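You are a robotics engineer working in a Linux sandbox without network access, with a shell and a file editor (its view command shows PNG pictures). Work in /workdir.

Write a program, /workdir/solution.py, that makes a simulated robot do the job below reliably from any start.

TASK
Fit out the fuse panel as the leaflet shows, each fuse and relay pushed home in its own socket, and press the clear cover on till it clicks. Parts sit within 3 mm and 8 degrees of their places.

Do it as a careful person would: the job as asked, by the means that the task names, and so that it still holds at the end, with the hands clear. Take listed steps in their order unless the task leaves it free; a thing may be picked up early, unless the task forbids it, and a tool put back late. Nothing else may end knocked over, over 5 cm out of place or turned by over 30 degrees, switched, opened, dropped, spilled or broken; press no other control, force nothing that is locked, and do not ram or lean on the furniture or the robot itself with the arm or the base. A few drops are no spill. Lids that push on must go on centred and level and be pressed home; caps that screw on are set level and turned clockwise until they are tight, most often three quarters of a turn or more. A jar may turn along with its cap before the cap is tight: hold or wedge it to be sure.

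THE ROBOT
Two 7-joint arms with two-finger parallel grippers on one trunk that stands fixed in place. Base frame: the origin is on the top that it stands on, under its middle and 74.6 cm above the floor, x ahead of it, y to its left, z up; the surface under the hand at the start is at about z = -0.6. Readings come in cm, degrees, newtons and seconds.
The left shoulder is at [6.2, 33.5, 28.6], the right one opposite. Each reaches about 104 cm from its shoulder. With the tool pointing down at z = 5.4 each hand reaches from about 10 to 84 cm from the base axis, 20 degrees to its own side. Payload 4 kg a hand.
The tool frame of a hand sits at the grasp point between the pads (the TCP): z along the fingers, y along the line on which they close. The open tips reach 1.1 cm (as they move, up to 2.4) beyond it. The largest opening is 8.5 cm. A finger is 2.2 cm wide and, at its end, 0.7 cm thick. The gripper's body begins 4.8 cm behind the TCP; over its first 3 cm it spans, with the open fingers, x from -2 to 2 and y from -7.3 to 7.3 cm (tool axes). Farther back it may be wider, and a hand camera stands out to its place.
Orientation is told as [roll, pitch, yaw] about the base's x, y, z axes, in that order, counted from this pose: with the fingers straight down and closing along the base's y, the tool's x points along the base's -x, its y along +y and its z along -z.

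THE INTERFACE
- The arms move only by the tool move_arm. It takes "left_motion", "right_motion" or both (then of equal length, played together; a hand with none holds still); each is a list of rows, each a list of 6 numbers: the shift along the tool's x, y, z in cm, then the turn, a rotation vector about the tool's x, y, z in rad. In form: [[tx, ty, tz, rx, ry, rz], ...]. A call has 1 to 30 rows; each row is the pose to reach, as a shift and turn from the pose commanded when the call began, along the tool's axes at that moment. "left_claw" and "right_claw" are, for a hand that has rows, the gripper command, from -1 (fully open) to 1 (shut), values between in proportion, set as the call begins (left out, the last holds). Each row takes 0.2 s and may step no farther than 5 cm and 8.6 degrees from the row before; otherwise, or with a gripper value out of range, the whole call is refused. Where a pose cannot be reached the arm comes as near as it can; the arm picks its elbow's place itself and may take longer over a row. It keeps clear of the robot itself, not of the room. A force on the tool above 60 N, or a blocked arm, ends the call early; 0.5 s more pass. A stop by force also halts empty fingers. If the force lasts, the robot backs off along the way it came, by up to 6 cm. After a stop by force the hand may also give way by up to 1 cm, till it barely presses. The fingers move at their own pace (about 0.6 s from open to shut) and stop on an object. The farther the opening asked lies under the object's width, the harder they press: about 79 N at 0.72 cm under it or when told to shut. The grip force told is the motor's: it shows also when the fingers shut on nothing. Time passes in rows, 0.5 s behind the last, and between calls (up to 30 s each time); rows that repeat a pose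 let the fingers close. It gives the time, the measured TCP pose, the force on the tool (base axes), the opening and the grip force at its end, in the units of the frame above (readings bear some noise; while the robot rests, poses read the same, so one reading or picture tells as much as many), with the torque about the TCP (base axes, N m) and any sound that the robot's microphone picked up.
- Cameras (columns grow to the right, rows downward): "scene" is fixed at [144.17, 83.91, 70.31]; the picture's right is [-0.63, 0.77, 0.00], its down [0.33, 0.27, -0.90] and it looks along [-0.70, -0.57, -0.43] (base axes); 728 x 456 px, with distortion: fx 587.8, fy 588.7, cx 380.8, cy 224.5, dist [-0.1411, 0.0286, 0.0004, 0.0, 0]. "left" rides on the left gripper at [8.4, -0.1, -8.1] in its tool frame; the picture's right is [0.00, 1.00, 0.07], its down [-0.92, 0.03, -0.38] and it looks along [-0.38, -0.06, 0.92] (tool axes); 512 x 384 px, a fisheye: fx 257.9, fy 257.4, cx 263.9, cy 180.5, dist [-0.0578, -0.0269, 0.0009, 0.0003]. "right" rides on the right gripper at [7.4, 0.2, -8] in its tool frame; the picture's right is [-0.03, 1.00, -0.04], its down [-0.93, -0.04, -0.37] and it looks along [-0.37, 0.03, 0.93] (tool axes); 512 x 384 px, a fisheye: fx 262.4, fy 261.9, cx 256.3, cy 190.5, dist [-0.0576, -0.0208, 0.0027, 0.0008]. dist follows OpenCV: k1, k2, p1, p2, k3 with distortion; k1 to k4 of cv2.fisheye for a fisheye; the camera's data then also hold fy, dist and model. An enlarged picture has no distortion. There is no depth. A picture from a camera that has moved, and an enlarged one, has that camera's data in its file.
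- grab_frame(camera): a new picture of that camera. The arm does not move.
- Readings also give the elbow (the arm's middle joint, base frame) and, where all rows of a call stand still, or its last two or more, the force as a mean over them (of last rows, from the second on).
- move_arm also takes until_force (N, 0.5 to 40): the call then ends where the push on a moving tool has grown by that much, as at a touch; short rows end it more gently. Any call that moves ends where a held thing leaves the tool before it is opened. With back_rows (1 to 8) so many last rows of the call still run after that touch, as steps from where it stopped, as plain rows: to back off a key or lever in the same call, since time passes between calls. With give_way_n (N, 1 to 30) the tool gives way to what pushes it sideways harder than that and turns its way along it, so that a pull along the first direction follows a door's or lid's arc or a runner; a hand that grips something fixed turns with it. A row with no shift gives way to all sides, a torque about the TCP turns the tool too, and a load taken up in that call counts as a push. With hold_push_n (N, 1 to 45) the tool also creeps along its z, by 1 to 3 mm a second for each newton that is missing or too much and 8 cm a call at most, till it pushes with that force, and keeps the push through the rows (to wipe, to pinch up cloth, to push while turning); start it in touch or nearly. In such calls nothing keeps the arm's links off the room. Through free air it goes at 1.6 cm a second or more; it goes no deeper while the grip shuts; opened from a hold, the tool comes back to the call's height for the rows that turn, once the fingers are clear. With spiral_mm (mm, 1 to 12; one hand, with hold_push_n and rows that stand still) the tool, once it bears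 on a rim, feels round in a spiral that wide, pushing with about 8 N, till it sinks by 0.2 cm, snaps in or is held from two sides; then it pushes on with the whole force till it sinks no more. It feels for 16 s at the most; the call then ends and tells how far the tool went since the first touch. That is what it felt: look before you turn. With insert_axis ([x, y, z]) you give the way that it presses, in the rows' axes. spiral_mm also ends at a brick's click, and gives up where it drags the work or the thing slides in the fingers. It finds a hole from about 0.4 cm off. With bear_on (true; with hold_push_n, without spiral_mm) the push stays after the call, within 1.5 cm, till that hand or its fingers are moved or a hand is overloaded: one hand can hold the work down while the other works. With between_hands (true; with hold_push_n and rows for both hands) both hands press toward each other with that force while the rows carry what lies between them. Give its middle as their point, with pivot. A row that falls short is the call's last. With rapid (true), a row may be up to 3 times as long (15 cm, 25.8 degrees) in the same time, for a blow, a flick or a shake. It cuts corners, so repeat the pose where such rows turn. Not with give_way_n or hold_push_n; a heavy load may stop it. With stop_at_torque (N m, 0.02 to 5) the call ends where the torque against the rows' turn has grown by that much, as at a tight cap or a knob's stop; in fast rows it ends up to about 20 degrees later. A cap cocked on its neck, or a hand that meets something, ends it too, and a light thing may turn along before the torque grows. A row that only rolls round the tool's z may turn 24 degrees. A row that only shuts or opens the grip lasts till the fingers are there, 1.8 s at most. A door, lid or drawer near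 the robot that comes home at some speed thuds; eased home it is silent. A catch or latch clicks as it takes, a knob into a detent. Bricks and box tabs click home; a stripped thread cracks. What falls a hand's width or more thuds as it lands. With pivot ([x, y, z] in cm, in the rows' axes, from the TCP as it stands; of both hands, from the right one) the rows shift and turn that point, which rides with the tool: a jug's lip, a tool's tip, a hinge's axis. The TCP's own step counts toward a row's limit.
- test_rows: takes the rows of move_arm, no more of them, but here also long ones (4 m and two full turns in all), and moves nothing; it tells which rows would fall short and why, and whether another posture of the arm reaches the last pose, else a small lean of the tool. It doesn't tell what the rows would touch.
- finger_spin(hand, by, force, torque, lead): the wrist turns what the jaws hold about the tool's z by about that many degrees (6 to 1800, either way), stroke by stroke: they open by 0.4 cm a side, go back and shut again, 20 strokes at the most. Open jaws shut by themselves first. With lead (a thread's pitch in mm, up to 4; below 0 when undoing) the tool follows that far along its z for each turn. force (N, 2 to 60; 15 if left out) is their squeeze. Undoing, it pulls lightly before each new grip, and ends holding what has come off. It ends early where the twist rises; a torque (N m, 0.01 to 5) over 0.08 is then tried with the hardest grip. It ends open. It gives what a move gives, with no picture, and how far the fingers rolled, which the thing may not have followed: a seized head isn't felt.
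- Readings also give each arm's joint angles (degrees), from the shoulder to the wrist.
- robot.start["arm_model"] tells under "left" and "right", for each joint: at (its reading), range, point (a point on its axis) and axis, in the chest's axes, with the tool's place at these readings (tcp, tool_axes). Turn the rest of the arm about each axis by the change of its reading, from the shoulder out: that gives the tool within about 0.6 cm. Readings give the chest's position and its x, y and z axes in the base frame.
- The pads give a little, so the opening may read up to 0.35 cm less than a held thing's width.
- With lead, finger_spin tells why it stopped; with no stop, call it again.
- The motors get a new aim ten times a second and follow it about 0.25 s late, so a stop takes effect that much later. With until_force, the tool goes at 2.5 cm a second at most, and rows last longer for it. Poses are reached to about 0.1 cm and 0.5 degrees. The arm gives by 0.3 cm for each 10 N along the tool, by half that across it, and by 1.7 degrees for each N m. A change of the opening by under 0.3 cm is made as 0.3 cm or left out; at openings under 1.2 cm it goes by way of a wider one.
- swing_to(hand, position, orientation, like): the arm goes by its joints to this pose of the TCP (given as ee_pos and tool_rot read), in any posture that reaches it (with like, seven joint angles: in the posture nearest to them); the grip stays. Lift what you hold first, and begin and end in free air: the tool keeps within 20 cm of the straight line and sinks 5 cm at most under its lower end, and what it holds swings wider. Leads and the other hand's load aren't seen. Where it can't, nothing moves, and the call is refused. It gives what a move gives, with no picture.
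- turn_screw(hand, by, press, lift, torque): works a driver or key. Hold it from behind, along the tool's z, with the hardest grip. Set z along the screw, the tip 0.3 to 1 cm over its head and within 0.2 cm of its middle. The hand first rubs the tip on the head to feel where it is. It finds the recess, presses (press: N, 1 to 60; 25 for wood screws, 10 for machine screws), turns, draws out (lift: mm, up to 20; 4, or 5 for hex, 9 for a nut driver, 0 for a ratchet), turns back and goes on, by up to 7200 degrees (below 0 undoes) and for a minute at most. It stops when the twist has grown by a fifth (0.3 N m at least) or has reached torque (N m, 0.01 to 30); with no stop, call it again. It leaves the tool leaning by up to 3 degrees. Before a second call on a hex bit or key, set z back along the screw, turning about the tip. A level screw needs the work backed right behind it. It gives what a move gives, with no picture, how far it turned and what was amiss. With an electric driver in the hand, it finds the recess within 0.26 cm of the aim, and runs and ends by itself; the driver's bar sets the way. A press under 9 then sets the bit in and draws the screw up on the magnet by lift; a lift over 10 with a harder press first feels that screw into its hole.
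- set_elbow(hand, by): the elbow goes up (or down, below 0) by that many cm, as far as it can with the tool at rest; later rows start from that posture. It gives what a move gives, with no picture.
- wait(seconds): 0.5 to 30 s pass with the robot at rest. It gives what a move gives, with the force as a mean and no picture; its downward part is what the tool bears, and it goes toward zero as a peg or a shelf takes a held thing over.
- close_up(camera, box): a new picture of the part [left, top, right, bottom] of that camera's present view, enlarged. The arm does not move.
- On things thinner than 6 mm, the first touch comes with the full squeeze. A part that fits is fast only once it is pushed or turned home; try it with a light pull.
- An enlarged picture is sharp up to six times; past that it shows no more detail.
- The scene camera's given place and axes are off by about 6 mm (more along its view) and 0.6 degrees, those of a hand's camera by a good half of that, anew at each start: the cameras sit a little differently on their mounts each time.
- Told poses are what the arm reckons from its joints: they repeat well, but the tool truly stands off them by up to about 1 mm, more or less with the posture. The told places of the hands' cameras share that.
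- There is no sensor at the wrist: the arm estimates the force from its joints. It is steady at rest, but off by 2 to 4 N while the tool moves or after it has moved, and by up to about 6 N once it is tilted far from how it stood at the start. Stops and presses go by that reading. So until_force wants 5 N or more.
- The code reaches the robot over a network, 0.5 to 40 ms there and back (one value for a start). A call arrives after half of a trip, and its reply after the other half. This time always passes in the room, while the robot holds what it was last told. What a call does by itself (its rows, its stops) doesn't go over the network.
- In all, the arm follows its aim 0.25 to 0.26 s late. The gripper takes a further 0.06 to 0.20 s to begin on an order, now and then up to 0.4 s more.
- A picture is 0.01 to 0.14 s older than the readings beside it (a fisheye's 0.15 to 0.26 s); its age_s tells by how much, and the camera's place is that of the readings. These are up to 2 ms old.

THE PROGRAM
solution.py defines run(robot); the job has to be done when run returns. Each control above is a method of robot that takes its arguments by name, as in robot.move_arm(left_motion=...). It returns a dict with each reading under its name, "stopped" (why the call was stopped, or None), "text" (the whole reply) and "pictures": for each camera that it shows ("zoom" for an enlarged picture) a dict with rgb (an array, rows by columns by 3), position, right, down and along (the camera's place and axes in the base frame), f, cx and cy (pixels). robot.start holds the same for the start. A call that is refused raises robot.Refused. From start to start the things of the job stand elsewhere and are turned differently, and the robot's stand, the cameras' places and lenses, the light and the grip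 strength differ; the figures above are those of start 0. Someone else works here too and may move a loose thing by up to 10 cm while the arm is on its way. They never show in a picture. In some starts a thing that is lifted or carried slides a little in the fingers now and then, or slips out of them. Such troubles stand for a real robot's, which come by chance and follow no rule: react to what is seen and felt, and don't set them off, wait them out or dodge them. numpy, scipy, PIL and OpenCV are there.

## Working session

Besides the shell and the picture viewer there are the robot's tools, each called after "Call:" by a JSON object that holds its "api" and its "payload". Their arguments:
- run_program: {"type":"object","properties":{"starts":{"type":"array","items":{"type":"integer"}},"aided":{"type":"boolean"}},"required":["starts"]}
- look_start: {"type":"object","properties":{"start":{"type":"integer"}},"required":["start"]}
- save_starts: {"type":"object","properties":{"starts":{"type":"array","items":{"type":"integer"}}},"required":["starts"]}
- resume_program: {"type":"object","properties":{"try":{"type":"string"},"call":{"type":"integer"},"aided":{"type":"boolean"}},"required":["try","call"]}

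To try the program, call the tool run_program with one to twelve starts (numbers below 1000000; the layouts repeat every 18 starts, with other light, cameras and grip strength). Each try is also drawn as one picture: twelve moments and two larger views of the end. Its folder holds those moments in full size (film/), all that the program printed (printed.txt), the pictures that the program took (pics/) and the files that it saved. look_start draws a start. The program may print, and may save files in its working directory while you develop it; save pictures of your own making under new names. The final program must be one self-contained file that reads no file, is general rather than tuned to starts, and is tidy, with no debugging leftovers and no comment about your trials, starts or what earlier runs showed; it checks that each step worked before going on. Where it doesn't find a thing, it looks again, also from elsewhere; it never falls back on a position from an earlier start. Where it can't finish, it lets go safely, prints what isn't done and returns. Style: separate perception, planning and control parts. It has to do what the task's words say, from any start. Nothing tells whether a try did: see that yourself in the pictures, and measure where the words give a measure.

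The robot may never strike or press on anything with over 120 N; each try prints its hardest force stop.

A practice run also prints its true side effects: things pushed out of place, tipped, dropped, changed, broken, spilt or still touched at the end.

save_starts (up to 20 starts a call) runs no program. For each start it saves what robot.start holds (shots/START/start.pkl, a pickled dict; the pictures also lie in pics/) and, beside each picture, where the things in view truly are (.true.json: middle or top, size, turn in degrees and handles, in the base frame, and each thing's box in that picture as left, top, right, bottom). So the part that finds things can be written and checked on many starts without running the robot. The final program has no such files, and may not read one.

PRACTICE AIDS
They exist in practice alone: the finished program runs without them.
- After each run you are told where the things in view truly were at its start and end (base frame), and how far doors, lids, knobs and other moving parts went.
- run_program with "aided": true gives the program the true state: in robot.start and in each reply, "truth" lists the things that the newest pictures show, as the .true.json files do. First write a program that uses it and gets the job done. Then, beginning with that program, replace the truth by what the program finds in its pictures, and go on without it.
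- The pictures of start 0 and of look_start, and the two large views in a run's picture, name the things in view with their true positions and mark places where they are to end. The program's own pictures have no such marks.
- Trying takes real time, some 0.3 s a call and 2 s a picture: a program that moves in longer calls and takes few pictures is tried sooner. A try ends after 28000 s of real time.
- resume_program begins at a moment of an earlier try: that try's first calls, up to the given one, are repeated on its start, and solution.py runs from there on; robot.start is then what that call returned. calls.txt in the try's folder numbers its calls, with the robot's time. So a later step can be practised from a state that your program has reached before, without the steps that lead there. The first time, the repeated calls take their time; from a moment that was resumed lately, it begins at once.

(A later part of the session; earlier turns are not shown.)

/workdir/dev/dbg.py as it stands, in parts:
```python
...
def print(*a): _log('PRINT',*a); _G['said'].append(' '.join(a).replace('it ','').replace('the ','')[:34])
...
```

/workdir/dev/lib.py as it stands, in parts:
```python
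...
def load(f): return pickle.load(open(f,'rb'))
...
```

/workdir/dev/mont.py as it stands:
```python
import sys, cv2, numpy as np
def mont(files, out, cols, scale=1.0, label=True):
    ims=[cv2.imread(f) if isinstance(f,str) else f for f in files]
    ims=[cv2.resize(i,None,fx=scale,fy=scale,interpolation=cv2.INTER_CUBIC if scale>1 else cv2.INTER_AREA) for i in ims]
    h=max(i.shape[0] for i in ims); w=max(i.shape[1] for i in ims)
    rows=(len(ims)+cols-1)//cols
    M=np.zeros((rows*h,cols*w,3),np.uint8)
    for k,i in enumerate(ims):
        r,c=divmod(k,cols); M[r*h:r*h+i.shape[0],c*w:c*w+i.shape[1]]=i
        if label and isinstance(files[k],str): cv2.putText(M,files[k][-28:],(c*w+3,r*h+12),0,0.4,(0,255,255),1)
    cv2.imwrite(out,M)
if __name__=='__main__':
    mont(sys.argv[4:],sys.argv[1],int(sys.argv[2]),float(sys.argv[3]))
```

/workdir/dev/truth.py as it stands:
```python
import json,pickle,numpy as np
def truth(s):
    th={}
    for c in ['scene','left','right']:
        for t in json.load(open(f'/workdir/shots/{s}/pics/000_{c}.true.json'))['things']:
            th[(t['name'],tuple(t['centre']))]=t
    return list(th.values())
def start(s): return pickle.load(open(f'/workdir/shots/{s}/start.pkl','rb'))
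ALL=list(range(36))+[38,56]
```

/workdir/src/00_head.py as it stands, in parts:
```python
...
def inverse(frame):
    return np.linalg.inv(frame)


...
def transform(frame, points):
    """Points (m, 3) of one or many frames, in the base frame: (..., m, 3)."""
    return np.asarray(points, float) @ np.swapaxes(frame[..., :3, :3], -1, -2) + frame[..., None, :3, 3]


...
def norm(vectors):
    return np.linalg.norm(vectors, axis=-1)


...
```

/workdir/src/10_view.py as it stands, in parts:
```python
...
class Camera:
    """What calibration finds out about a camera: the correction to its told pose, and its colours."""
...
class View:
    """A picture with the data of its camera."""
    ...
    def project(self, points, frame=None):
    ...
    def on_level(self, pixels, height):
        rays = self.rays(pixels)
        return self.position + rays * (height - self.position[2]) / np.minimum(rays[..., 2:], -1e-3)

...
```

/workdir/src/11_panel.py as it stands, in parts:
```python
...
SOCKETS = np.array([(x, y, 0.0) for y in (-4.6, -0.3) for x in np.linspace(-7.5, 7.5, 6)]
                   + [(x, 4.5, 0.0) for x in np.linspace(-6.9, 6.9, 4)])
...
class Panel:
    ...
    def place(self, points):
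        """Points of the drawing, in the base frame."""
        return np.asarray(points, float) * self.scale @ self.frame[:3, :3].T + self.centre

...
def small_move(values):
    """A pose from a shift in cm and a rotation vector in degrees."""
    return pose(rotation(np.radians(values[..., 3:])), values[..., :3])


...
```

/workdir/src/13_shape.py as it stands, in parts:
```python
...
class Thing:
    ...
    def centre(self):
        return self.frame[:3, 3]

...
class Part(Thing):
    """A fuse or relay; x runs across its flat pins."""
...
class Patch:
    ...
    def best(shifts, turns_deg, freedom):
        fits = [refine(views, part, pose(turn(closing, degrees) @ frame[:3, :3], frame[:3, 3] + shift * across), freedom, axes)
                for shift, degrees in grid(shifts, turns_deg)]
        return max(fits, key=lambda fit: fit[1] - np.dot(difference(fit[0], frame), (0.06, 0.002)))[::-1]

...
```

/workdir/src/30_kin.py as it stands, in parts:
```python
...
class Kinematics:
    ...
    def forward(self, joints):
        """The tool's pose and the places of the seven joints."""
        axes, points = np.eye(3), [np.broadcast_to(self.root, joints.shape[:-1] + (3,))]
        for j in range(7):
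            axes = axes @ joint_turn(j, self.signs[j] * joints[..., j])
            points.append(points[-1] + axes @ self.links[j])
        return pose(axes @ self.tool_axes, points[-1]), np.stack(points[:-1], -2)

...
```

```bash
cd /workdir/dev && python -c "
import json;T=json.load(open('../shots/404/pics/000_scene.true.json'));T=T if isinstance(T,list) else T.get('things',T)
print(T[0]);print([t for t in T if 'relay' in t['name']][0]); print({t['name'] for t in T})"; cat ../shots/404/pics/000_left.json; echo; cat > t87.py <<'E'
from lib import *
A=load('g404.pkl')
def mkv(d):
    v=View.__new__(View); v.__dict__.update(d); v.camera=Camera(); return v
def study(runs,s):
    P=A[runs[0]][0]; obs=[(c,mkv(d),i,px,j) for r in runs for c,d,i,px,j in A[r][1]]
    side=obs[0][4][0]; obs=[o for o in obs if o[4][0]==side]
    K=Kinematics(load(f'/workdir/shots/{s}/start.pkl'),side)
    def model(name):
        n={'none':0,'joints':7,'gravity':6,'lens':4,'joints+lens':11}[name]
        def frame(x,o):
            c,v,i,px,j=o; e=x[11:]; F=v.told
            if 'joints' in name:
                q=np.radians(j[3]); F=K.forward(q+np.radians(e[:7]))[0]@inverse(K.forward(q)[0])@F
            F=F@small_move(x[5:11])
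            if name=='gravity':
                g=F[2,:3]; F=F@small_move(np.r_[0,0,0,e.reshape(3,2)@g[:2]])
            return F
        def res(x,parts=False):
            p=Panel(x[:3],x[3],x[4]); out=[]
            for o in obs:
                c,v,i,px,j=o; u=v.project(p.place(SOCKETS[i]),frame(x,o))
                if 'lens' in name:
                    e=x[-4:]; f=(u-v.centre)/v.focal; u=v.centre+v.focal*f*(1+0.01*e[:2]+0.01*e[2]*norm(f)[:,None]**2)
                out.append((u-px)/v.focal*norm(v.position-p.centre))
            return out if parts else np.r_[np.concatenate(out).ravel(),x[5:]*0.05]
        r=least_squares(res,np.r_[P[0],P[1],P[2],np.zeros(6+n)])
        print(name,'rms',np.std(np.concatenate(res(r.x,1))).round(3),r.x[:3],np.degrees(r.x[3]).round(2),r.x[4].round(4),'mount',r.x[5:11].round(2),'extra',r.x[11:].round(2))
        if name=='none' and s==404:
            for o,e in zip(obs,res(r.x,1)): print('   ',o[0],len(o[2]),e.mean(0).round(2),o[4][3],'at',((o[3].mean(0)-o[1].centre)/o[1].focal).round(2))
    for m in ('none','joints','gravity','lens','joints+lens'): model(m)
study(['036_start404','037_start404'],404)
study(['037_start406'],404); study(['034_start100'],404); study(['026_start35'],404)
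E
time python t87.py
```

```text
{'name': 'fifty amp blade fuse', 'centre': [46.5, 22.1, 0.0], 'size': [0.8, 2.7, 3.2], 'yaw': 108.0, 'tilt': 90, 'foot_top_z': [-0.4, 0.4], 'box': [399, 282, 416, 291]}
{'name': 'pump relay', 'centre': [39.7, -9.1, 0.7], 'size': [2.2, 2.6, 3.3], 'yaw': 41.0, 'tilt': 90, 'foot_top_z': [-0.4, 1.8], 'box': [333, 237, 344, 247]}
{'forty amp blade fuse', 'twenty amp blade fuse', 'fan relay', 'pump relay', 'sixty amp blade fuse', 'thirty amp blade fuse', 'fifty amp blade fuse', 'horn relay'}
{"position": [35.46, 16.62, 38.75], "right": [-0.0379, 0.996, -0.0811], "down": [0.9131, 0.0675, 0.402], "along": [0.4059, -0.0588, -0.912], "f": 285.1, "cx": 255.1, "cy": 203.3, "fy": 284.5, "dist": [-0.0863, -0.0438, 0.0006, 0.0008], "model": "fisheye", "age_s": 0.2}
none rms 0.113 [47.371  4.419  2.669] 184.74 0.9246 mount [-0.41  0.35  0.34  0.79  0.29  0.1 ] extra []
    4 16 [-0.02 -0.04] [61, -16, 30, 117, 1, 51, 157] at [ 0.09 -0.25]
    7 16 [-0.13  0.23] [-2, 30, 2, 68, -28, 93, -3] at [ 0.06 -0.25]
    11 16 [-0.   -0.02] [35, 29, 0, 65, 0, 88, 11] at [ 0.07 -0.24]
    14 16 [-0.22 -0.08] [69, 31, -1, 66, 27, 94, 16] at [ 0.09 -0.23]
    17 15 [-0.06 -0.02] [44, 26, 1, 64, 0, 98, 3] at [-0.14 -0.45]
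    19 16 [-0.05 -0.03] [44, 26, 1, 64, 0, 98, 3] at [-0.15 -0.46]
    23 5 [0.14 0.08] [37, 17, 1, 91, 20, 51, -46] at [0.11 0.19]
    30 16 [ 0.19 -0.15] [74, 17, -1, 91, 30, 67, -85] at [-0.24 -0.25]
    32 16 [ 0.2  -0.14] [74, 17, -1, 91, 30, 67, -85] at [-0.24 -0.25]
    40 16 [-0.06 -0.04] [31, 15, 2, 81, -8, 87, -74] at [ 0.33 -0.43]
    41 16 [-0.06 -0.05] [31, 15, 2, 81, -8, 87, -74] at [ 0.33 -0.43]
    48 7 [ 0.12 -0.  ] [48, 26, 0, 64, 10, 91, -92] at [ 0.08 -0.35]
    49 7 [ 0.13 -0.  ] [48, 26, 0, 64, 10, 91, -92] at [ 0.13 -0.33]
    50 6 [0.11 0.01] [48, 26, 0, 64, 10, 91, -92] at [-0.03 -0.24]
    51 5 [0.11 0.01] [48, 26, 0, 64, 10, 91, -92] at [-0.   -0.21]
    4 16 [-0.02 -0.04] [61, -16, 30, 117, 1, 51, 157] at [ 0.09 -0.25]
    7 16 [-0.13  0.23] [-2, 30, 2, 68, -28, 93, -3] at [ 0.06 -0.25]
    11 16 [ 0.   -0.02] [34, 29, 0, 65, 0, 88, 11] at [ 0.07 -0.24]
    14 16 [-0.2  -0.06] [69, 31, -1, 65, 26, 95, 16] at [ 0.09 -0.23]
    17 15 [-0.08 -0.03] [43, 26, 0, 64, 0, 98, 3] at [-0.14 -0.45]
    19 16 [-0.08 -0.04] [43, 26, 0, 64, 0, 98, 3] at [-0.15 -0.46]
    23 5 [0.15 0.07] [37, 17, 2, 91, 20, 51, -45] at [0.11 0.19]
    27 16 [-0.03 -0.01] [31, 15, 2, 81, -8, 87, -75] at [ 0.33 -0.43]
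    28 16 [-0.04 -0.01] [31, 15, 2, 81, -8, 87, -75] at [ 0.33 -0.43]
    39 16 [0.05 0.07] [31, -11, 0, 121, -28, 58, 72] at [-0.52  0.06]
    41 16 [0.05 0.06] [31, -11, 0, 121, -28, 58, 72] at [-0.52  0.06]
    45 10 [0.45 0.13] [-20, 14, 1, 93, -28, 72, 122] at [ 0.33 -0.64]
    48 6 [0.05 0.03] [21, 31, -3, 56, -8, 97, 111] at [ 0.07 -0.15]
    49 5 [0.05 0.02] [21, 31, -3, 56, -8, 97, 111] at [ 0.03 -0.17]
    50 6 [0.06 0.04] [21, 31, -3, 56, -8, 97, 111] at [ 0.18 -0.26]
    51 7 [0.04 0.02] [21, 31, -3, 56, -8, 97, 111] at [ 0.15 -0.31]
joints rms 0.012 [47.473  4.727  2.702] 184.81 0.9251 mount [-0.36  0.01  0.18  0.23  0.24  0.04] extra [ 0.02 -0.07 -0.02  0.1   0.34 -0.01 -0.07]
gravity rms 0.04 [47.33   4.361  2.936] 184.43 0.9269 mount [ 0.01  0.07 -0.11  0.31 -0.01  0.29] extra [-0.61 -0.43  0.49 -0.68 -0.44 -0.35]
lens rms 0.11 [47.372  4.411  2.657] 184.66 0.9255 mount [-0.31  0.4  -0.12  0.83  0.14  0.13] extra [ 1.48  1.09 -0.13  0.  ]
joints+lens rms 0.011 [47.469  4.728  2.666] 184.81 0.925 mount [-0.38 -0.    0.12  0.22  0.27  0.02] extra [ 0.03 -0.03 -0.01  0.13  0.33 -0.04 -0.04  0.11  0.23  0.01  0.  ]
none rms 0.016 [56.645 32.159  2.432] 42.08 0.967 mount [ 0.07  0.19 -0.61  0.19 -0.18  0.29] extra []
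    5 16 [ 0.02 -0.01] [106, 12, 121, 118, -22, 46, -155] at [-0.04 -0.19]
    8 16 [-0.01  0.02] [131, -42, 134, 63, 4, 90, -81] at [ 0.01 -0.18]
    11 16 [ 0.01 -0.  ] [150, -35, 125, 69, 27, 91, -19] at [ 0.03 -0.21]
    14 16 [ 0.01 -0.01] [148, -20, 132, 88, 22, 74, 26] at [ 0.01 -0.23]
    17 11 [-0.01  0.  ] [146, -17, 127, 86, 17, 91, 26] at [-0.29 -0.49]
    19 16 [-0.02  0.01] [146, -17, 127, 86, 17, 91, 26] at [-0.31 -0.55]
    24 10 [ 0.04 -0.02] [120, -19, 131, 97, 10, 43, 10] at [0.33 0.19]
    33 16 [-0.    0.02] [73, 14, 129, 119, -40, 58, 74] at [ 0.41 -0.19]
    34 16 [-0.    0.02] [73, 14, 129, 119, -40, 58, 74] at [ 0.41 -0.19]
    37 16 [-0.   -0.02] [60, 32, 21, 58, 2, 94, 4] at [-0.49  0.04]
    48 5 [-0.    0.01] [0, 15, 0, 81, 0, 92, 0] at [ 0.12 -0.49]
    51 5 [-0.   -0.01] [1, 10, 0, 90, 0, 70, -1] at [ 0.11 -0.19]
    52 5 [-0.01 -0.02] [1, 10, 0, 90, 0, 70, -1] at [ 0.06 -0.15]
    53 6 [-0.02 -0.01] [1, 10, 0, 90, 0, 70, -1] at [-0.01 -0.32]
    54 5 [-0.02 -0.02] [1, 10, 0, 90, 0, 70, -1] at [-0.04 -0.27]
joints rms 0.008 [56.68  32.151  2.316] 42.06 0.9675 mount [ 0.03  0.18 -0.54  0.23 -0.12  0.32] extra [ 0.01 -0.01 -0.03  0.05  0.04 -0.07 -0.06]
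gravity rms 0.013 [56.655 32.151  2.168] 42.08 0.967 mount [ 0.14  0.02 -0.4  -0.03 -0.25  0.31] extra [-0.09  0.32 -0.36 -0.   -0.4  -0.15]
lens rms 0.014 [56.646 32.157  2.425] 42.07 0.9671 mount [ 0.08  0.15 -0.76  0.15 -0.19  0.3 ] extra [0.28 0.45 0.14 0.  ]
joints+lens rms 0.007 [56.699 32.113  2.324] 42.03 0.9681 mount [ 0.01  0.14 -0.54  0.18 -0.07  0.23] extra [ 0.01 -0.01 -0.05  0.02  0.03 -0.06  0.07 -0.13  0.01  0.01  0.  ]
none rms 0.032 [56.428 32.302  2.428] 42.41 0.9649 mount [-0.4   0.3   0.08 -0.01  0.45 -0.05] extra []
    6 16 [0.03 0.06] [-26, -15, -35, 117, 3, 49, -149] at [-0.06 -0.24]
    9 15 [-0.06 -0.04] [-26, 32, -23, 65, -2, 87, -84] at [-0.04 -0.27]
    13 16 [-0.01  0.  ] [10, 36, 0, 54, 6, 96, -54] at [-0.04 -0.26]
    17 16 [ 0.   -0.03] [37, 30, -1, 68, 27, 94, 7] at [-0.06 -0.26]
    20 16 [0.   0.01] [10, 13, -1, 82, 5, 91, 36] at [-0.44 -0.56]
    22 15 [-0.   -0.01] [10, 13, -1, 82, 5, 91, 36] at [-0.45 -0.56]
    26 4 [-0.05  0.09] [-18, 14, 2, 94, -14, 47, 27] at [0.32 0.1 ]
    41 7 [-0.01  0.02] [2, 40, -22, 53, 39, 86, -113] at [-0.55  0.12]
    43 12 [-0.  0.] [2, 40, -22, 53, 39, 86, -113] at [-0.53  0.14]
    50 6 [ 0.02 -0.03] [-11, 21, -35, 76, 21, 82, -69] at [-0.   -0.14]
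    51 4 [ 0.04 -0.02] [-11, 21, -35, 76, 21, 82, -69] at [-0.08 -0.12]
    52 6 [ 0.02 -0.01] [-11, 21, -35, 76, 21, 82, -69] at [-0.01 -0.36]
    53 8 [ 0.02 -0.01] [-11, 21, -35, 76, 21, 82, -69] at [-0.05 -0.35]
    137 4 [ 0.05 -0.01] [26, 31, 1, 72, -2, 96, 66] at [-0.53  0.16]
joints rms 0.011 [56.635 32.434  2.385] 42.39 0.967 mount [-0.25  0.28  0.16  0.03  0.33 -0.38] extra [ 0.01 -0.02  0.04 -0.05  0.13 -0.08  0.3 ]
gravity rms 0.025 [56.454 32.281  2.5  ] 42.32 0.9656 mount [-0.27  0.42  0.02  0.15  0.33  0.02] extra [-0.22 -0.07  0.11 -0.1   0.18 -0.1 ]
lens rms 0.032 [56.426 32.299  2.436] 42.41 0.9648 mount [-0.44  0.26  0.24 -0.08  0.51 -0.05] extra [-0.33 -0.43 -0.27  0.  ]
joints+lens rms 0.01 [56.631 32.428  2.387] 42.38 0.9671 mount [-0.27  0.26  0.16  0.01  0.37 -0.43] extra [ 0.01 -0.01  0.03 -0.05  0.14 -0.08  0.35  0.05  0.02 -0.13  0.  ]
none rms 0.045 [45.322  3.911  2.485] 186.0 0.9381 mount [-0.31  0.31  0.39 -0.11 -0.23 -0.19] extra []
    4 16 [-0.03  0.01] [-90, 24, -131, 117, 18, 53, 140] at [ 0.04 -0.26]
    8 16 [ 0.09 -0.07] [-2, 27, -1, 74, -26, 92, -4] at [ 0.04 -0.29]
    12 16 [-0.01 -0.03] [36, 24, 0, 73, 0, 85, 9] at [ 0.03 -0.28]
    15 16 [0.09 0.05] [72, 27, -2, 73, 27, 92, 11] at [ 0.03 -0.27]
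    18 9 [-0.01 -0.  ] [46, 25, 1, 67, -1, 97, 1] at [-0.17 -0.48]
    20 12 [-0.01 -0.  ] [46, 25, 1, 67, -1, 97, 1] at [-0.22 -0.52]
    24 5 [-0.03 -0.1 ] [40, 14, 2, 95, 22, 50, -49] at [0.09 0.2 ]
    31 10 [-0.07  0.01] [75, 18, -3, 90, 30, 69, -88] at [-0.25 -0.32]
    33 16 [-0.04  0.01] [75, 18, -3, 90, 30, 69, -88] at [-0.28 -0.27]
    42 7 [-0.03  0.03] [-19, 10, -74, 95, 2, 81, -102] at [ 0.52 -0.58]
    49 6 [0.   0.04] [36, 27, -25, 67, 21, 91, -103] at [ 0.04 -0.38]
    50 8 [-0.01  0.02] [36, 27, -25, 67, 21, 91, -103] at [ 0.08 -0.35]
    51 5 [-0.01  0.01] [36, 27, -25, 67, 21, 91, -103] at [-0.08 -0.26]
    52 5 [0.   0.03] [36, 27, -25, 67, 21, 91, -103] at [-0.04 -0.21]
joints rms 0.018 [45.141  4.018  2.687] 186.25 0.9349 mount [-0.59  0.58  0.35  0.17  0.16 -0.15] extra [ 0.16  0.18  0.26 -0.16 -0.14  0.25  0.  ]
gravity rms 0.024 [45.332  3.972  2.423] 186.24 0.9366 mount [-0.57  0.43  0.55  0.14  0.01 -0.33] extra [ 0.25  0.02 -0.17  0.25  0.13  0.16]
lens rms 0.043 [45.324  3.915  2.489] 186.03 0.9378 mount [-0.37  0.2   0.32 -0.22 -0.16 -0.16] extra [-0.12  0.31  0.15  0.  ]
joints+lens rms 0.018 [45.121  3.969  2.655] 186.16 0.9348 mount [-0.56  0.53  0.26  0.13  0.14 -0.23] extra [ 0.17  0.16  0.21 -0.1  -0.13  0.19  0.1   0.25  0.37 -0.02  0.  ]
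real	0m3.760s
user	0m5.056s
sys	0m0.064s
```

```bash
cd /workdir/dev && R=$(for d in ../runs/02[456]_* ../runs/034_* ../runs/036_* ../runs/037_*; do [ -f $d/stock.pkl ] && basename $d; done) && time python t86.py gall.pkl $R | tr '\n' ';'; sed -n '/^def joint_turn/,/^class/p' ../src/30_kin.py; grep -n "\.told\|\.mount\|told_camera\|tool_pose\|View(" ../src/*.py
```

```text
024_start0 18 10;024_start15 18 10;024_start20 19 13;024_start24 17 10;024_start29 17 9;024_start3 16 10;024_start30 20 12;024_start4 17 11;024_start5 23 15;024_start9 18 10;025_start15 17 9;025_start19 15 9;025_start21 16 9;025_start25 16 9;025_start26 16 10;025_start28 16 11;025_start30 19 10;025_start31 13 9;025_start32 15 9;025_start33 18 10;025_start34 17 10;025_start35 14 9;026_start15 18 10;026_start35 14 9;026_start40 13 8;026_start51 17 10;026_start53 14 9;026_start69 18 10;034_start100 14 9;034_start106 18 10;034_start214 20 11;034_start215 14 9;034_start232 19 11;034_start237 14 8;036_start404 15 9;036_start406 28 20;037_start404 16 10;037_start406 15 10;def joint_turn(joint, angles):
    """With the arm straight up, its joints turn about z and y alternately."""
    cos, sin = np.cos(angles), np.sin(angles)
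    a, b, axis = (2, 0, 1) if joint % 2 else (0, 1, 2)
    out = np.zeros(np.shape(angles) + (3, 3))
    out[..., a, a], out[..., a, b], out[..., b, a], out[..., b, b], out[..., axis, axis] = cos, -sin, sin, cos, 1
    return out


class Kinematics:
../src/10_view.py:9:        self.mount = np.eye(4)
../src/10_view.py:19:        self.told = pose(Rotation.from_matrix(axes).as_matrix(), picture["position"])
../src/10_view.py:29:        return self.told @ self.camera.mount
../src/11_panel.py:154:            miss = view.project(fitted.place(SOCKETS[indices]), view.told @ offset @ mounts[k]) - pixels
../src/30_kin.py:5:def tool_pose(reading, side):
../src/30_kin.py:25:        tool = tool_pose(start, side)
../src/40_arm.py:16:        self.start_view = View(robot.start["pictures"][side])
../src/40_arm.py:17:        self.told_camera = inverse(self.tool) @ self.start_view.told
../src/40_arm.py:22:        self.tool = tool_pose(reply, self.side)
../src/40_arm.py:33:        return (self.told_camera @ self.camera.mount)[:3, 3]
../src/40_arm.py:122:        return self.start_view.project(point, self.tool @ self.told_camera @ self.camera.mount)
../src/40_arm.py:125:        return View(self.robot.grab_frame(camera=self.side)["pictures"][self.side], self.camera)
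../src/40_arm.py:132:        return View(reply["pictures"]["zoom"], self.camera)
../src/41_workplace.py:9:        self.start_views = [View(picture) for picture in robot.start["pictures"].values()]
../src/41_workplace.py:135:            camera.mount = mount
real	1m20.581s
user	1m14.015s
sys	0m1.820s
```

```bash
cd /workdir/dev && cat > t88.py <<'E'
from lib import *
import glob as _g
A=load('gall.pkl')
def mkv(d):
    v=View.__new__(View); v.__dict__.update(d); v.camera=Camera(); return v
KS={side:Kinematics(load('/workdir/shots/404/start.pkl'),side) for side in ('left','right')}
def twists(K,q):
    return np.array([(K.forward(q+np.radians(.01)*e)[0]@inverse(K.forward(q)[0])-np.eye(4))*100 for e in np.eye(7)])
def true_panel(run,p):
    f=sorted(_g.glob(f'/workdir/runs/{run}/v*_*.pkl'))
    T=[t for x in f[-12:] for t in load(x)['truth']]
    S=p.place(SOCKETS); got={}
    for t in T:
        d=norm(S[:,:2]-t['centre'][:2]); k=d.argmin()
        if d[k]<.6 and t['tilt']==0 and t['centre'][2]-p.centre[2]<.95: got[k]=np.array(t['centre'])-[0,0,p.scale*((1.075-.635) if k<12 else (1.25-.555))]
    return got
def fit(obs,P,sj,sv=(.05,.04),felt=None):
    usual=np.r_[np.ones(6),sj,np.tile([sv[0]]*3+[sv[1]]*3,len(obs))]
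    def res(x):
        p=Panel(x[:3],x[3],x[4]); out=[x[5:]/usual]; M=small_move(x[5:11]); O=small_move(x[18:].reshape(-1,6))
        for (c,v,i,px,j,T),o in zip(obs,O):
            out.append((v.project(p.place(SOCKETS[i]),(np.eye(4)+np.tensordot(x[11:18],T,1))@v.told@o@M)-px).ravel()/.15)
        return np.concatenate(out)
    r=least_squares(res,np.r_[P[0],P[1],P[2],0*usual],max_nfev=6)
    return r.x
def miss(x,o):
    c,v,i,px,j,T=o; p=Panel(x[:3],x[3],x[4]); v.camera.mount=inverse(v.told)@(np.eye(4)+np.tensordot(x[11:18],T,1))@v.told@small_move(x[5:11])
    return norm((v.on_level(px,p.centre[2])-p.place(SOCKETS[i])).mean(0))
def getobs(run):
    P,L=A[run]; obs=[(c,mkv(d),i,px,j) for c,d,i,px,j in L]; side=obs[0][4][0]; best={}
    for o in obs:
        k=tuple(o[4][1])
        if o[4][0]==side and (k not in best or len(o[2])>=len(best[k][2])): best[k]=o
    return P,[(*o,twists(KS[side],np.radians(o[4][3]))) for o in best.values()]
if __name__=='__main__':
  rows=[]
  for run in A:
    P,obs=getobs(run); got=true_panel(run,Panel(*P))
    if len(got)<6: continue
    line=f'{run[4:]:9s} {obs[0][4][0][0]}'; row=[]
    for sj in (np.full(7,1e-4),np.r_[.03,.05,.1,.1,.15,.15,.02]):
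        x=fit(obs,P,sj,(.05,.04) if sj[0]<.01 else (.02,.02)); p=Panel(x[:3],x[3],x[4]); e=np.mean([p.place(SOCKETS[k])-c for k,c in got.items()],0)
        m=[miss(x,o) for o in obs]; line+=f' | {e.round(2)} max {max(m):.2f}'; row+=[*e,max(m)]
    print(line,x[11:17].round(2)); rows.append(row+list(x[11:17]))
  print(np.sqrt(np.mean(np.square(rows),0)),np.mean(rows,0),np.abs(rows).max(0),sep='\n')
E
time python t88.py
```

```text
start0    l | [-0.04 -0.01 -0.02] max 0.03 | [-0.03  0.03 -0.02] max 0.03 [-0.    0.01  0.04  0.    0.01  0.  ]
start20   l | [-0.07 -0.02  0.03] max 0.08 | [-0.03 -0.01 -0.01] max 0.05 [-0.    0.01  0.   -0.02  0.01 -0.03]
start24   l | [-0.04 -0.   -0.02] max 0.03 | [-0.01  0.02 -0.05] max 0.03 [ 0.   -0.02  0.03  0.03 -0.   -0.05]
start29   l | [-0.01  0.02  0.02] max 0.05 | [-0.    0.09 -0.  ] max 0.02 [ 0.    0.01  0.06  0.03  0.01 -0.  ]
start3    l | [ 0.01  0.13 -0.04] max 0.10 | [ 0.04  0.04 -0.05] max 0.06 [-0.   -0.02 -0.03 -0.09 -0.03  0.02]
start30   l | [-0.01 -0.07 -0.06] max 0.07 | [-0.01 -0.01  0.02] max 0.03 [-0.   -0.    0.04  0.    0.03  0.04]
start4    l | [-0.01 -0.02 -0.  ] max 0.04 | [-0.01  0.   -0.02] max 0.03 [-0.    0.    0.03  0.03 -0.   -0.03]
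start5    l | [-0.03 -0.06  0.08] max 0.06 | [-0.03 -0.05  0.08] max 0.05 [-0.    0.06 -0.01  0.01  0.04 -0.01]
start9    l | [-0.09  0.02 -0.02] max 0.05 | [-0.07 -0.01 -0.04] max 0.04 [-0.    0.03 -0.06 -0.12  0.02  0.08]
start19   l | [ 0.07  0.06 -0.09] max 0.06 | [ 0.06 -0.04 -0.17] max 0.04 [ 0.    0.02 -0.06  0.06 -0.06 -0.08]
start21   l | [-0.08 -0.01  0.02] max 0.10 | [-0.04 -0.04 -0.01] max 0.05 [ 0.    0.04  0.01 -0.09  0.    0.05]
start25   l | [-0.    0.1  -0.03] max 0.08 | [-0.06  0.07 -0.01] max 0.03 [ 0.    0.05 -0.01 -0.04 -0.06  0.06]
start26   l | [-0.02 -0.05 -0.02] max 0.05 | [-0.01  0.03 -0.03] max 0.05 [-0.    0.06  0.09  0.01 -0.    0.01]
start28   l | [ 0.08  0.09 -0.  ] max 0.13 | [-0.   -0.01  0.03] max 0.09 [ 0.   -0.01 -0.06  0.03 -0.06  0.06]
start30   l | [-0.01 -0.07 -0.05] max 0.04 | [ 0.   -0.   -0.02] max 0.04 [-0.    0.02  0.06  0.04  0.03  0.01]
start31   l | [-0.02  0.    0.03] max 0.09 | [ 0.04 -0.05 -0.01] max 0.04 [-0.   -0.   -0.05 -0.1  -0.04  0.03]
start32   l | [-0.01  0.02  0.04] max 0.05 | [-0.    0.03  0.02] max 0.04 [-0.    0.03  0.03 -0.02  0.    0.01]
start33   l | [ 0.02  0.   -0.05] max 0.03 | [-0.03  0.02 -0.  ] max 0.03 [ 0.   -0.01 -0.01 -0.   -0.02  0.05]
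start34   l | [-0.04 -0.   -0.01] max 0.06 | [-0.    0.02 -0.04] max 0.03 [-0.   -0.01  0.04  0.01 -0.   -0.01]
start35   l | [-0.02  0.12 -0.12] max 0.08 | [ 0.01  0.05 -0.13] max 0.04 [ 0.    0.    0.03 -0.09 -0.09  0.03]
start15   l | [-0.04 -0.01  0.01] max 0.05 | [-0.01  0.06 -0.  ] max 0.04 [-0.    0.    0.1   0.05 -0.02 -0.03]
start35   l | [-0.01  0.13 -0.02] max 0.11 | [-0.    0.08 -0.01] max 0.05 [ 0.    0.    0.07 -0.09 -0.12  0.04]
start40   l | [ 0.07 -0.03 -0.08] max 0.04 | [ 0.07 -0.03 -0.09] max 0.03 [ 0.   -0.01  0.02  0.05 -0.02 -0.05]
start51   l | [ 0.01 -0.06 -0.04] max 0.03 | [-0.04 -0.   -0.03] max 0.03 [-0.    0.05  0.01  0.03 -0.    0.02]
start53   l | [-0.04  0.04 -0.  ] max 0.04 | [-0.04 -0.   -0.01] max 0.03 [-0.    0.   -0.01 -0.03 -0.03  0.01]
start69   l | [-0.14 -0.03  0.  ] max 0.07 | [-0.06 -0.02 -0.02] max 0.04 [ 0.   -0.02  0.1  -0.06 -0.03  0.01]
start100  l | [-0.22  0.04  0.16] max 0.20 | [ 0.04  0.09 -0.01] max 0.04 [-0.   -0.02 -0.04 -0.06  0.12 -0.16]
start106  l | [-0.13  0.09  0.07] max 0.11 | [-0.06 -0.01 -0.01] max 0.04 [-0.    0.04  0.03 -0.06 -0.08 -0.04]
start214  l | [-0.02  0.05 -0.01] max 0.05 | [-0.01  0.04 -0.02] max 0.04 [ 0.    0.03  0.01 -0.04 -0.02  0.02]
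start215  l | [ 0.    0.04 -0.07] max 0.03 | [-0.01  0.06 -0.03] max 0.02 [ 0.   -0.01  0.02 -0.04 -0.01  0.05]
start232  l | [ 0.   -0.01 -0.05] max 0.04 | [-0.05 -0.01 -0.05] max 0.03 [ 0.    0.01 -0.01  0.05 -0.03 -0.01]
start237  l | [-0.07  0.04 -0.03] max 0.04 | [ 0.01  0.05 -0.07] max 0.03 [ 0.    0.    0.06 -0.04  0.01 -0.02]
start404  l | [-0.03 -0.12 -0.11] max 0.25 | [0.07 0.16 0.  ] max 0.02 [ 0.   -0.01  0.05  0.05  0.31  0.04]
start406  l | [-0.05 -0.1   0.04] max 0.08 | [-0.01 -0.07  0.02] max 0.05 [-0.   -0.01  0.   -0.03  0.04 -0.  ]
start404  l | [ 0.03 -0.17  0.02] max 0.34 | [ 0.11  0.17 -0.01] max 0.03 [ 0.   -0.01  0.08  0.07  0.32  0.  ]
start406  l | [-0.03 -0.11  0.  ] max 0.05 | [ 0.03 -0.11 -0.05] max 0.03 [-0.   -0.01 -0.03 -0.02  0.04 -0.04]
[0.064 0.069 0.054 0.101 0.04  0.06  0.048 0.041 0.    0.025 0.047 0.052 0.086 0.045]
[-0.028  0.001 -0.011  0.078 -0.004  0.018 -0.023  0.039 -0.     0.009  0.017 -0.013  0.008  0.002]
[0.221 0.169 0.165 0.341 0.109 0.17  0.165 0.095 0.    0.06  0.097 0.116 0.319 0.161]
real	0m9.270s
user	0m17.348s
sys	0m0.157s
```

```bash
cd /workdir/dev && cat > t89.py <<'E'
from t88 import *
import glob as _g
tot=[]
for run in A:
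    P,obs=getobs(run); got=true_panel(run,Panel(*P)); side=obs[0][4][0]
    if len(got)<6: continue
    H=[]
    for f in sorted(_g.glob(f'/workdir/runs/{run}/v*_hand.pkl')):
        d=load(f); k,h,F=d['thing']
        if k=='cover': continue
        q=dict(d['joints'])[side]
        if norm(KS[side].forward(q)[0][:3,3]-d['tool'][:3,3])>2 or abs(F[:3,2]@d['tool'][:3,1])>.5: continue
        t=Part(k,P[2],h); c=transform(F,[[0,0,-t.stroke/2]])[0]; T=min(d['truth'],key=lambda x:norm(c-x['centre']))
        if norm(c-T['centre'])<.7: H.append((d['tool'],twists(KS[side],q),np.array(T['centre']),F[2,2]>.9 and norm(c-P[0])<13))
    line=f'{run[4:]:9s}'; row=[]
    for sj in (np.full(7,1e-4),np.r_[.03,.05,.1,.1,.15,.15,.02]):
        x=fit(obs,P,sj,(.05,.04) if sj[0]<.01 else (.02,.02)); p=Panel(x[:3],x[3],x[4]); e=np.mean([p.place(SOCKETS[k])-c for k,c in got.items()],0)
        y=np.array([transform(inverse((np.eye(4)+np.tensordot(x[11:18],T,1))@tool),[c+e])[0,1] for tool,T,c,up in H]); up=np.array([h[3] for h in H])
        row+=[np.sqrt(np.mean(y**2)),np.sqrt(np.mean(y[up]**2))]; line+=f' | all {row[-2]:.3f} over socket {row[-1]:.3f}'
    tot.append(row)
    if max(row)>.06: print(line,len(H))
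print(np.sqrt(np.mean(np.square(tot),0)))
E
time python t89.py
```

```text
start29   | all 0.050 over socket 0.061 | all 0.056 over socket 0.064 42
start3    | all 0.085 over socket 0.098 | all 0.080 over socket 0.097 42
start9    | all 0.060 over socket 0.061 | all 0.078 over socket 0.068 43
start25   | all 0.093 over socket 0.112 | all 0.085 over socket 0.087 43
start26   | all 0.059 over socket 0.066 | all 0.058 over socket 0.069 38
start28   | all 0.070 over socket 0.073 | all 0.054 over socket 0.059 45
start35   | all 0.078 over socket 0.079 | all 0.054 over socket 0.048 31
start35   | all 0.079 over socket 0.084 | all 0.058 over socket 0.059 45
start69   | all 0.067 over socket 0.072 | all 0.051 over socket 0.050 41
start100  | all 0.107 over socket 0.102 | all 0.045 over socket 0.041 44
start106  | all 0.134 over socket 0.175 | all 0.058 over socket 0.080 39
start214  | all 0.050 over socket 0.063 | all 0.045 over socket 0.052 44
start215  | all 0.054 over socket 0.059 | all 0.075 over socket 0.085 39
start404  | all 0.252 over socket 0.279 | all 0.042 over socket 0.036 33
start404  | all 0.288 over socket 0.344 | all 0.055 over socket 0.034 20
[0.086 0.097 0.052 0.053]
real	0m14.162s
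user	0m22.476s
sys	0m0.258s
```

```bash
cd /workdir/dev && cat > t90.py <<'E'
from t88 import *
import glob as _g
D=[]
for run in A:
    P,obs=getobs(run); got=true_panel(run,Panel(*P)); side=obs[0][4][0]
    if len(got)<6: continue
    H=[]
    for f in sorted(_g.glob(f'/workdir/runs/{run}/v*_hand.pkl')):
        d=load(f); k,h,F=d['thing']
        if k=='cover': continue
        q=dict(d['joints'])[side]
        if norm(KS[side].forward(q)[0][:3,3]-d['tool'][:3,3])>2 or abs(F[:3,2]@d['tool'][:3,1])>.5: continue
        t=Part(k,P[2],h); c=transform(F,[[0,0,-t.stroke/2]])[0]; T=min(d['truth'],key=lambda x:norm(c-x['centre']))
        if norm(c-T['centre'])<.7: H.append((d['tool'],twists(KS[side],q),np.array(T['centre']),F[2,2]>.9 and norm(c-P[0])<13))
    n=min(int(os.path.basename(f)[1:5]) for f in _g.glob(f'/workdir/runs/{run}/v*_survey.pkl'))
    D.append((run,P,[o for o in obs if o[0]<=n],got,H))
def ev(name,pick,sj,sv):
    tot=[]
    for run,P,obs,got,H in D:
        use=pick(obs); x=fit(use,P,sj,sv); p=Panel(x[:3],x[3],x[4]); e=np.mean([p.place(SOCKETS[k])-c for k,c in got.items()],0)
        y=np.array([transform(inverse((np.eye(4)+np.tensordot(x[11:18],T,1))@tool),[c+e])[0,1] for tool,T,c,up in H]); up=np.array([h[3] for h in H])
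        tot.append([np.sqrt(np.mean(y**2)),np.sqrt(np.mean(y[up]**2)),abs(e[2]),max(miss(x,o) for o in obs),len(use)])
    print(f'{name:28s}',np.sqrt(np.mean(np.square(tot),0)),np.max(tot,0))
sj=np.r_[.03,.05,.1,.1,.15,.15,.02]
big=lambda o:[x for x in o[:-1] if len(x[2])>=14]+o[-1:]
ev('old big',big,np.full(7,1e-4),(.05,.04))
ev('first4',lambda o:o[:4],sj,(.02,.02))
ev('big',big,sj,(.02,.02))
ev('all',lambda o:o,sj,(.02,.02))
ev('big sv.05',big,sj,(.05,.04))
ev('big sv.03',big,sj,(.03,.02))
ev('big sv.04/.01',big,sj,(.04,.01))
ev('big sv.01/.04',big,sj,(.01,.04))
ev('big flat .1',big,np.full(7,.1),(.03,.03))
ev('big flat .05',big,np.full(7,.05),(.03,.03))
ev('big flat .2',big,np.full(7,.2),(.03,.03))
ev('big .05/.15',big,np.r_[[.05]*4,[.15]*3],(.03,.03))
E
time python t90.py
```

```text
old big                      [0.086 0.097 0.046 0.139 8.057] [ 0.266  0.319  0.113  0.436 11.   ]
first4                       [0.058 0.056 0.091 0.182 4.   ] [0.098 0.087 0.288 0.522 4.   ]
big                          [0.053 0.054 0.05  0.067 8.057] [ 0.085  0.101  0.16   0.161 11.   ]
all                          [0.052 0.053 0.048 0.04  9.791] [ 0.085  0.097  0.165  0.095 11.   ]
big sv.05                    [0.054 0.054 0.055 0.073 8.057] [ 0.091  0.097  0.17   0.16  11.   ]
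big sv.03                    [0.053 0.054 0.05  0.068 8.057] [ 0.086  0.092  0.166  0.153 11.   ]
big sv.04/.01                [0.055 0.053 0.051 0.07  8.057] [ 0.087  0.087  0.171  0.156 11.   ]
big sv.01/.04                [0.053 0.056 0.058 0.07  8.057] [ 0.084  0.094  0.165  0.154 11.   ]
big flat .1                  [0.052 0.053 0.05  0.07  8.057] [ 0.086  0.09   0.166  0.161 11.   ]
big flat .05                 [0.05  0.053 0.044 0.072 8.057] [ 0.074  0.1    0.133  0.19  11.   ]
big flat .2                  [0.056 0.056 0.056 0.071 8.057] [ 0.093  0.092  0.186  0.155 11.   ]
big .05/.15                  [0.051 0.053 0.051 0.067 8.057] [ 0.081  0.084  0.158  0.152 11.   ]
real	0m34.617s
user	1m4.340s
sys	0m0.172s
```

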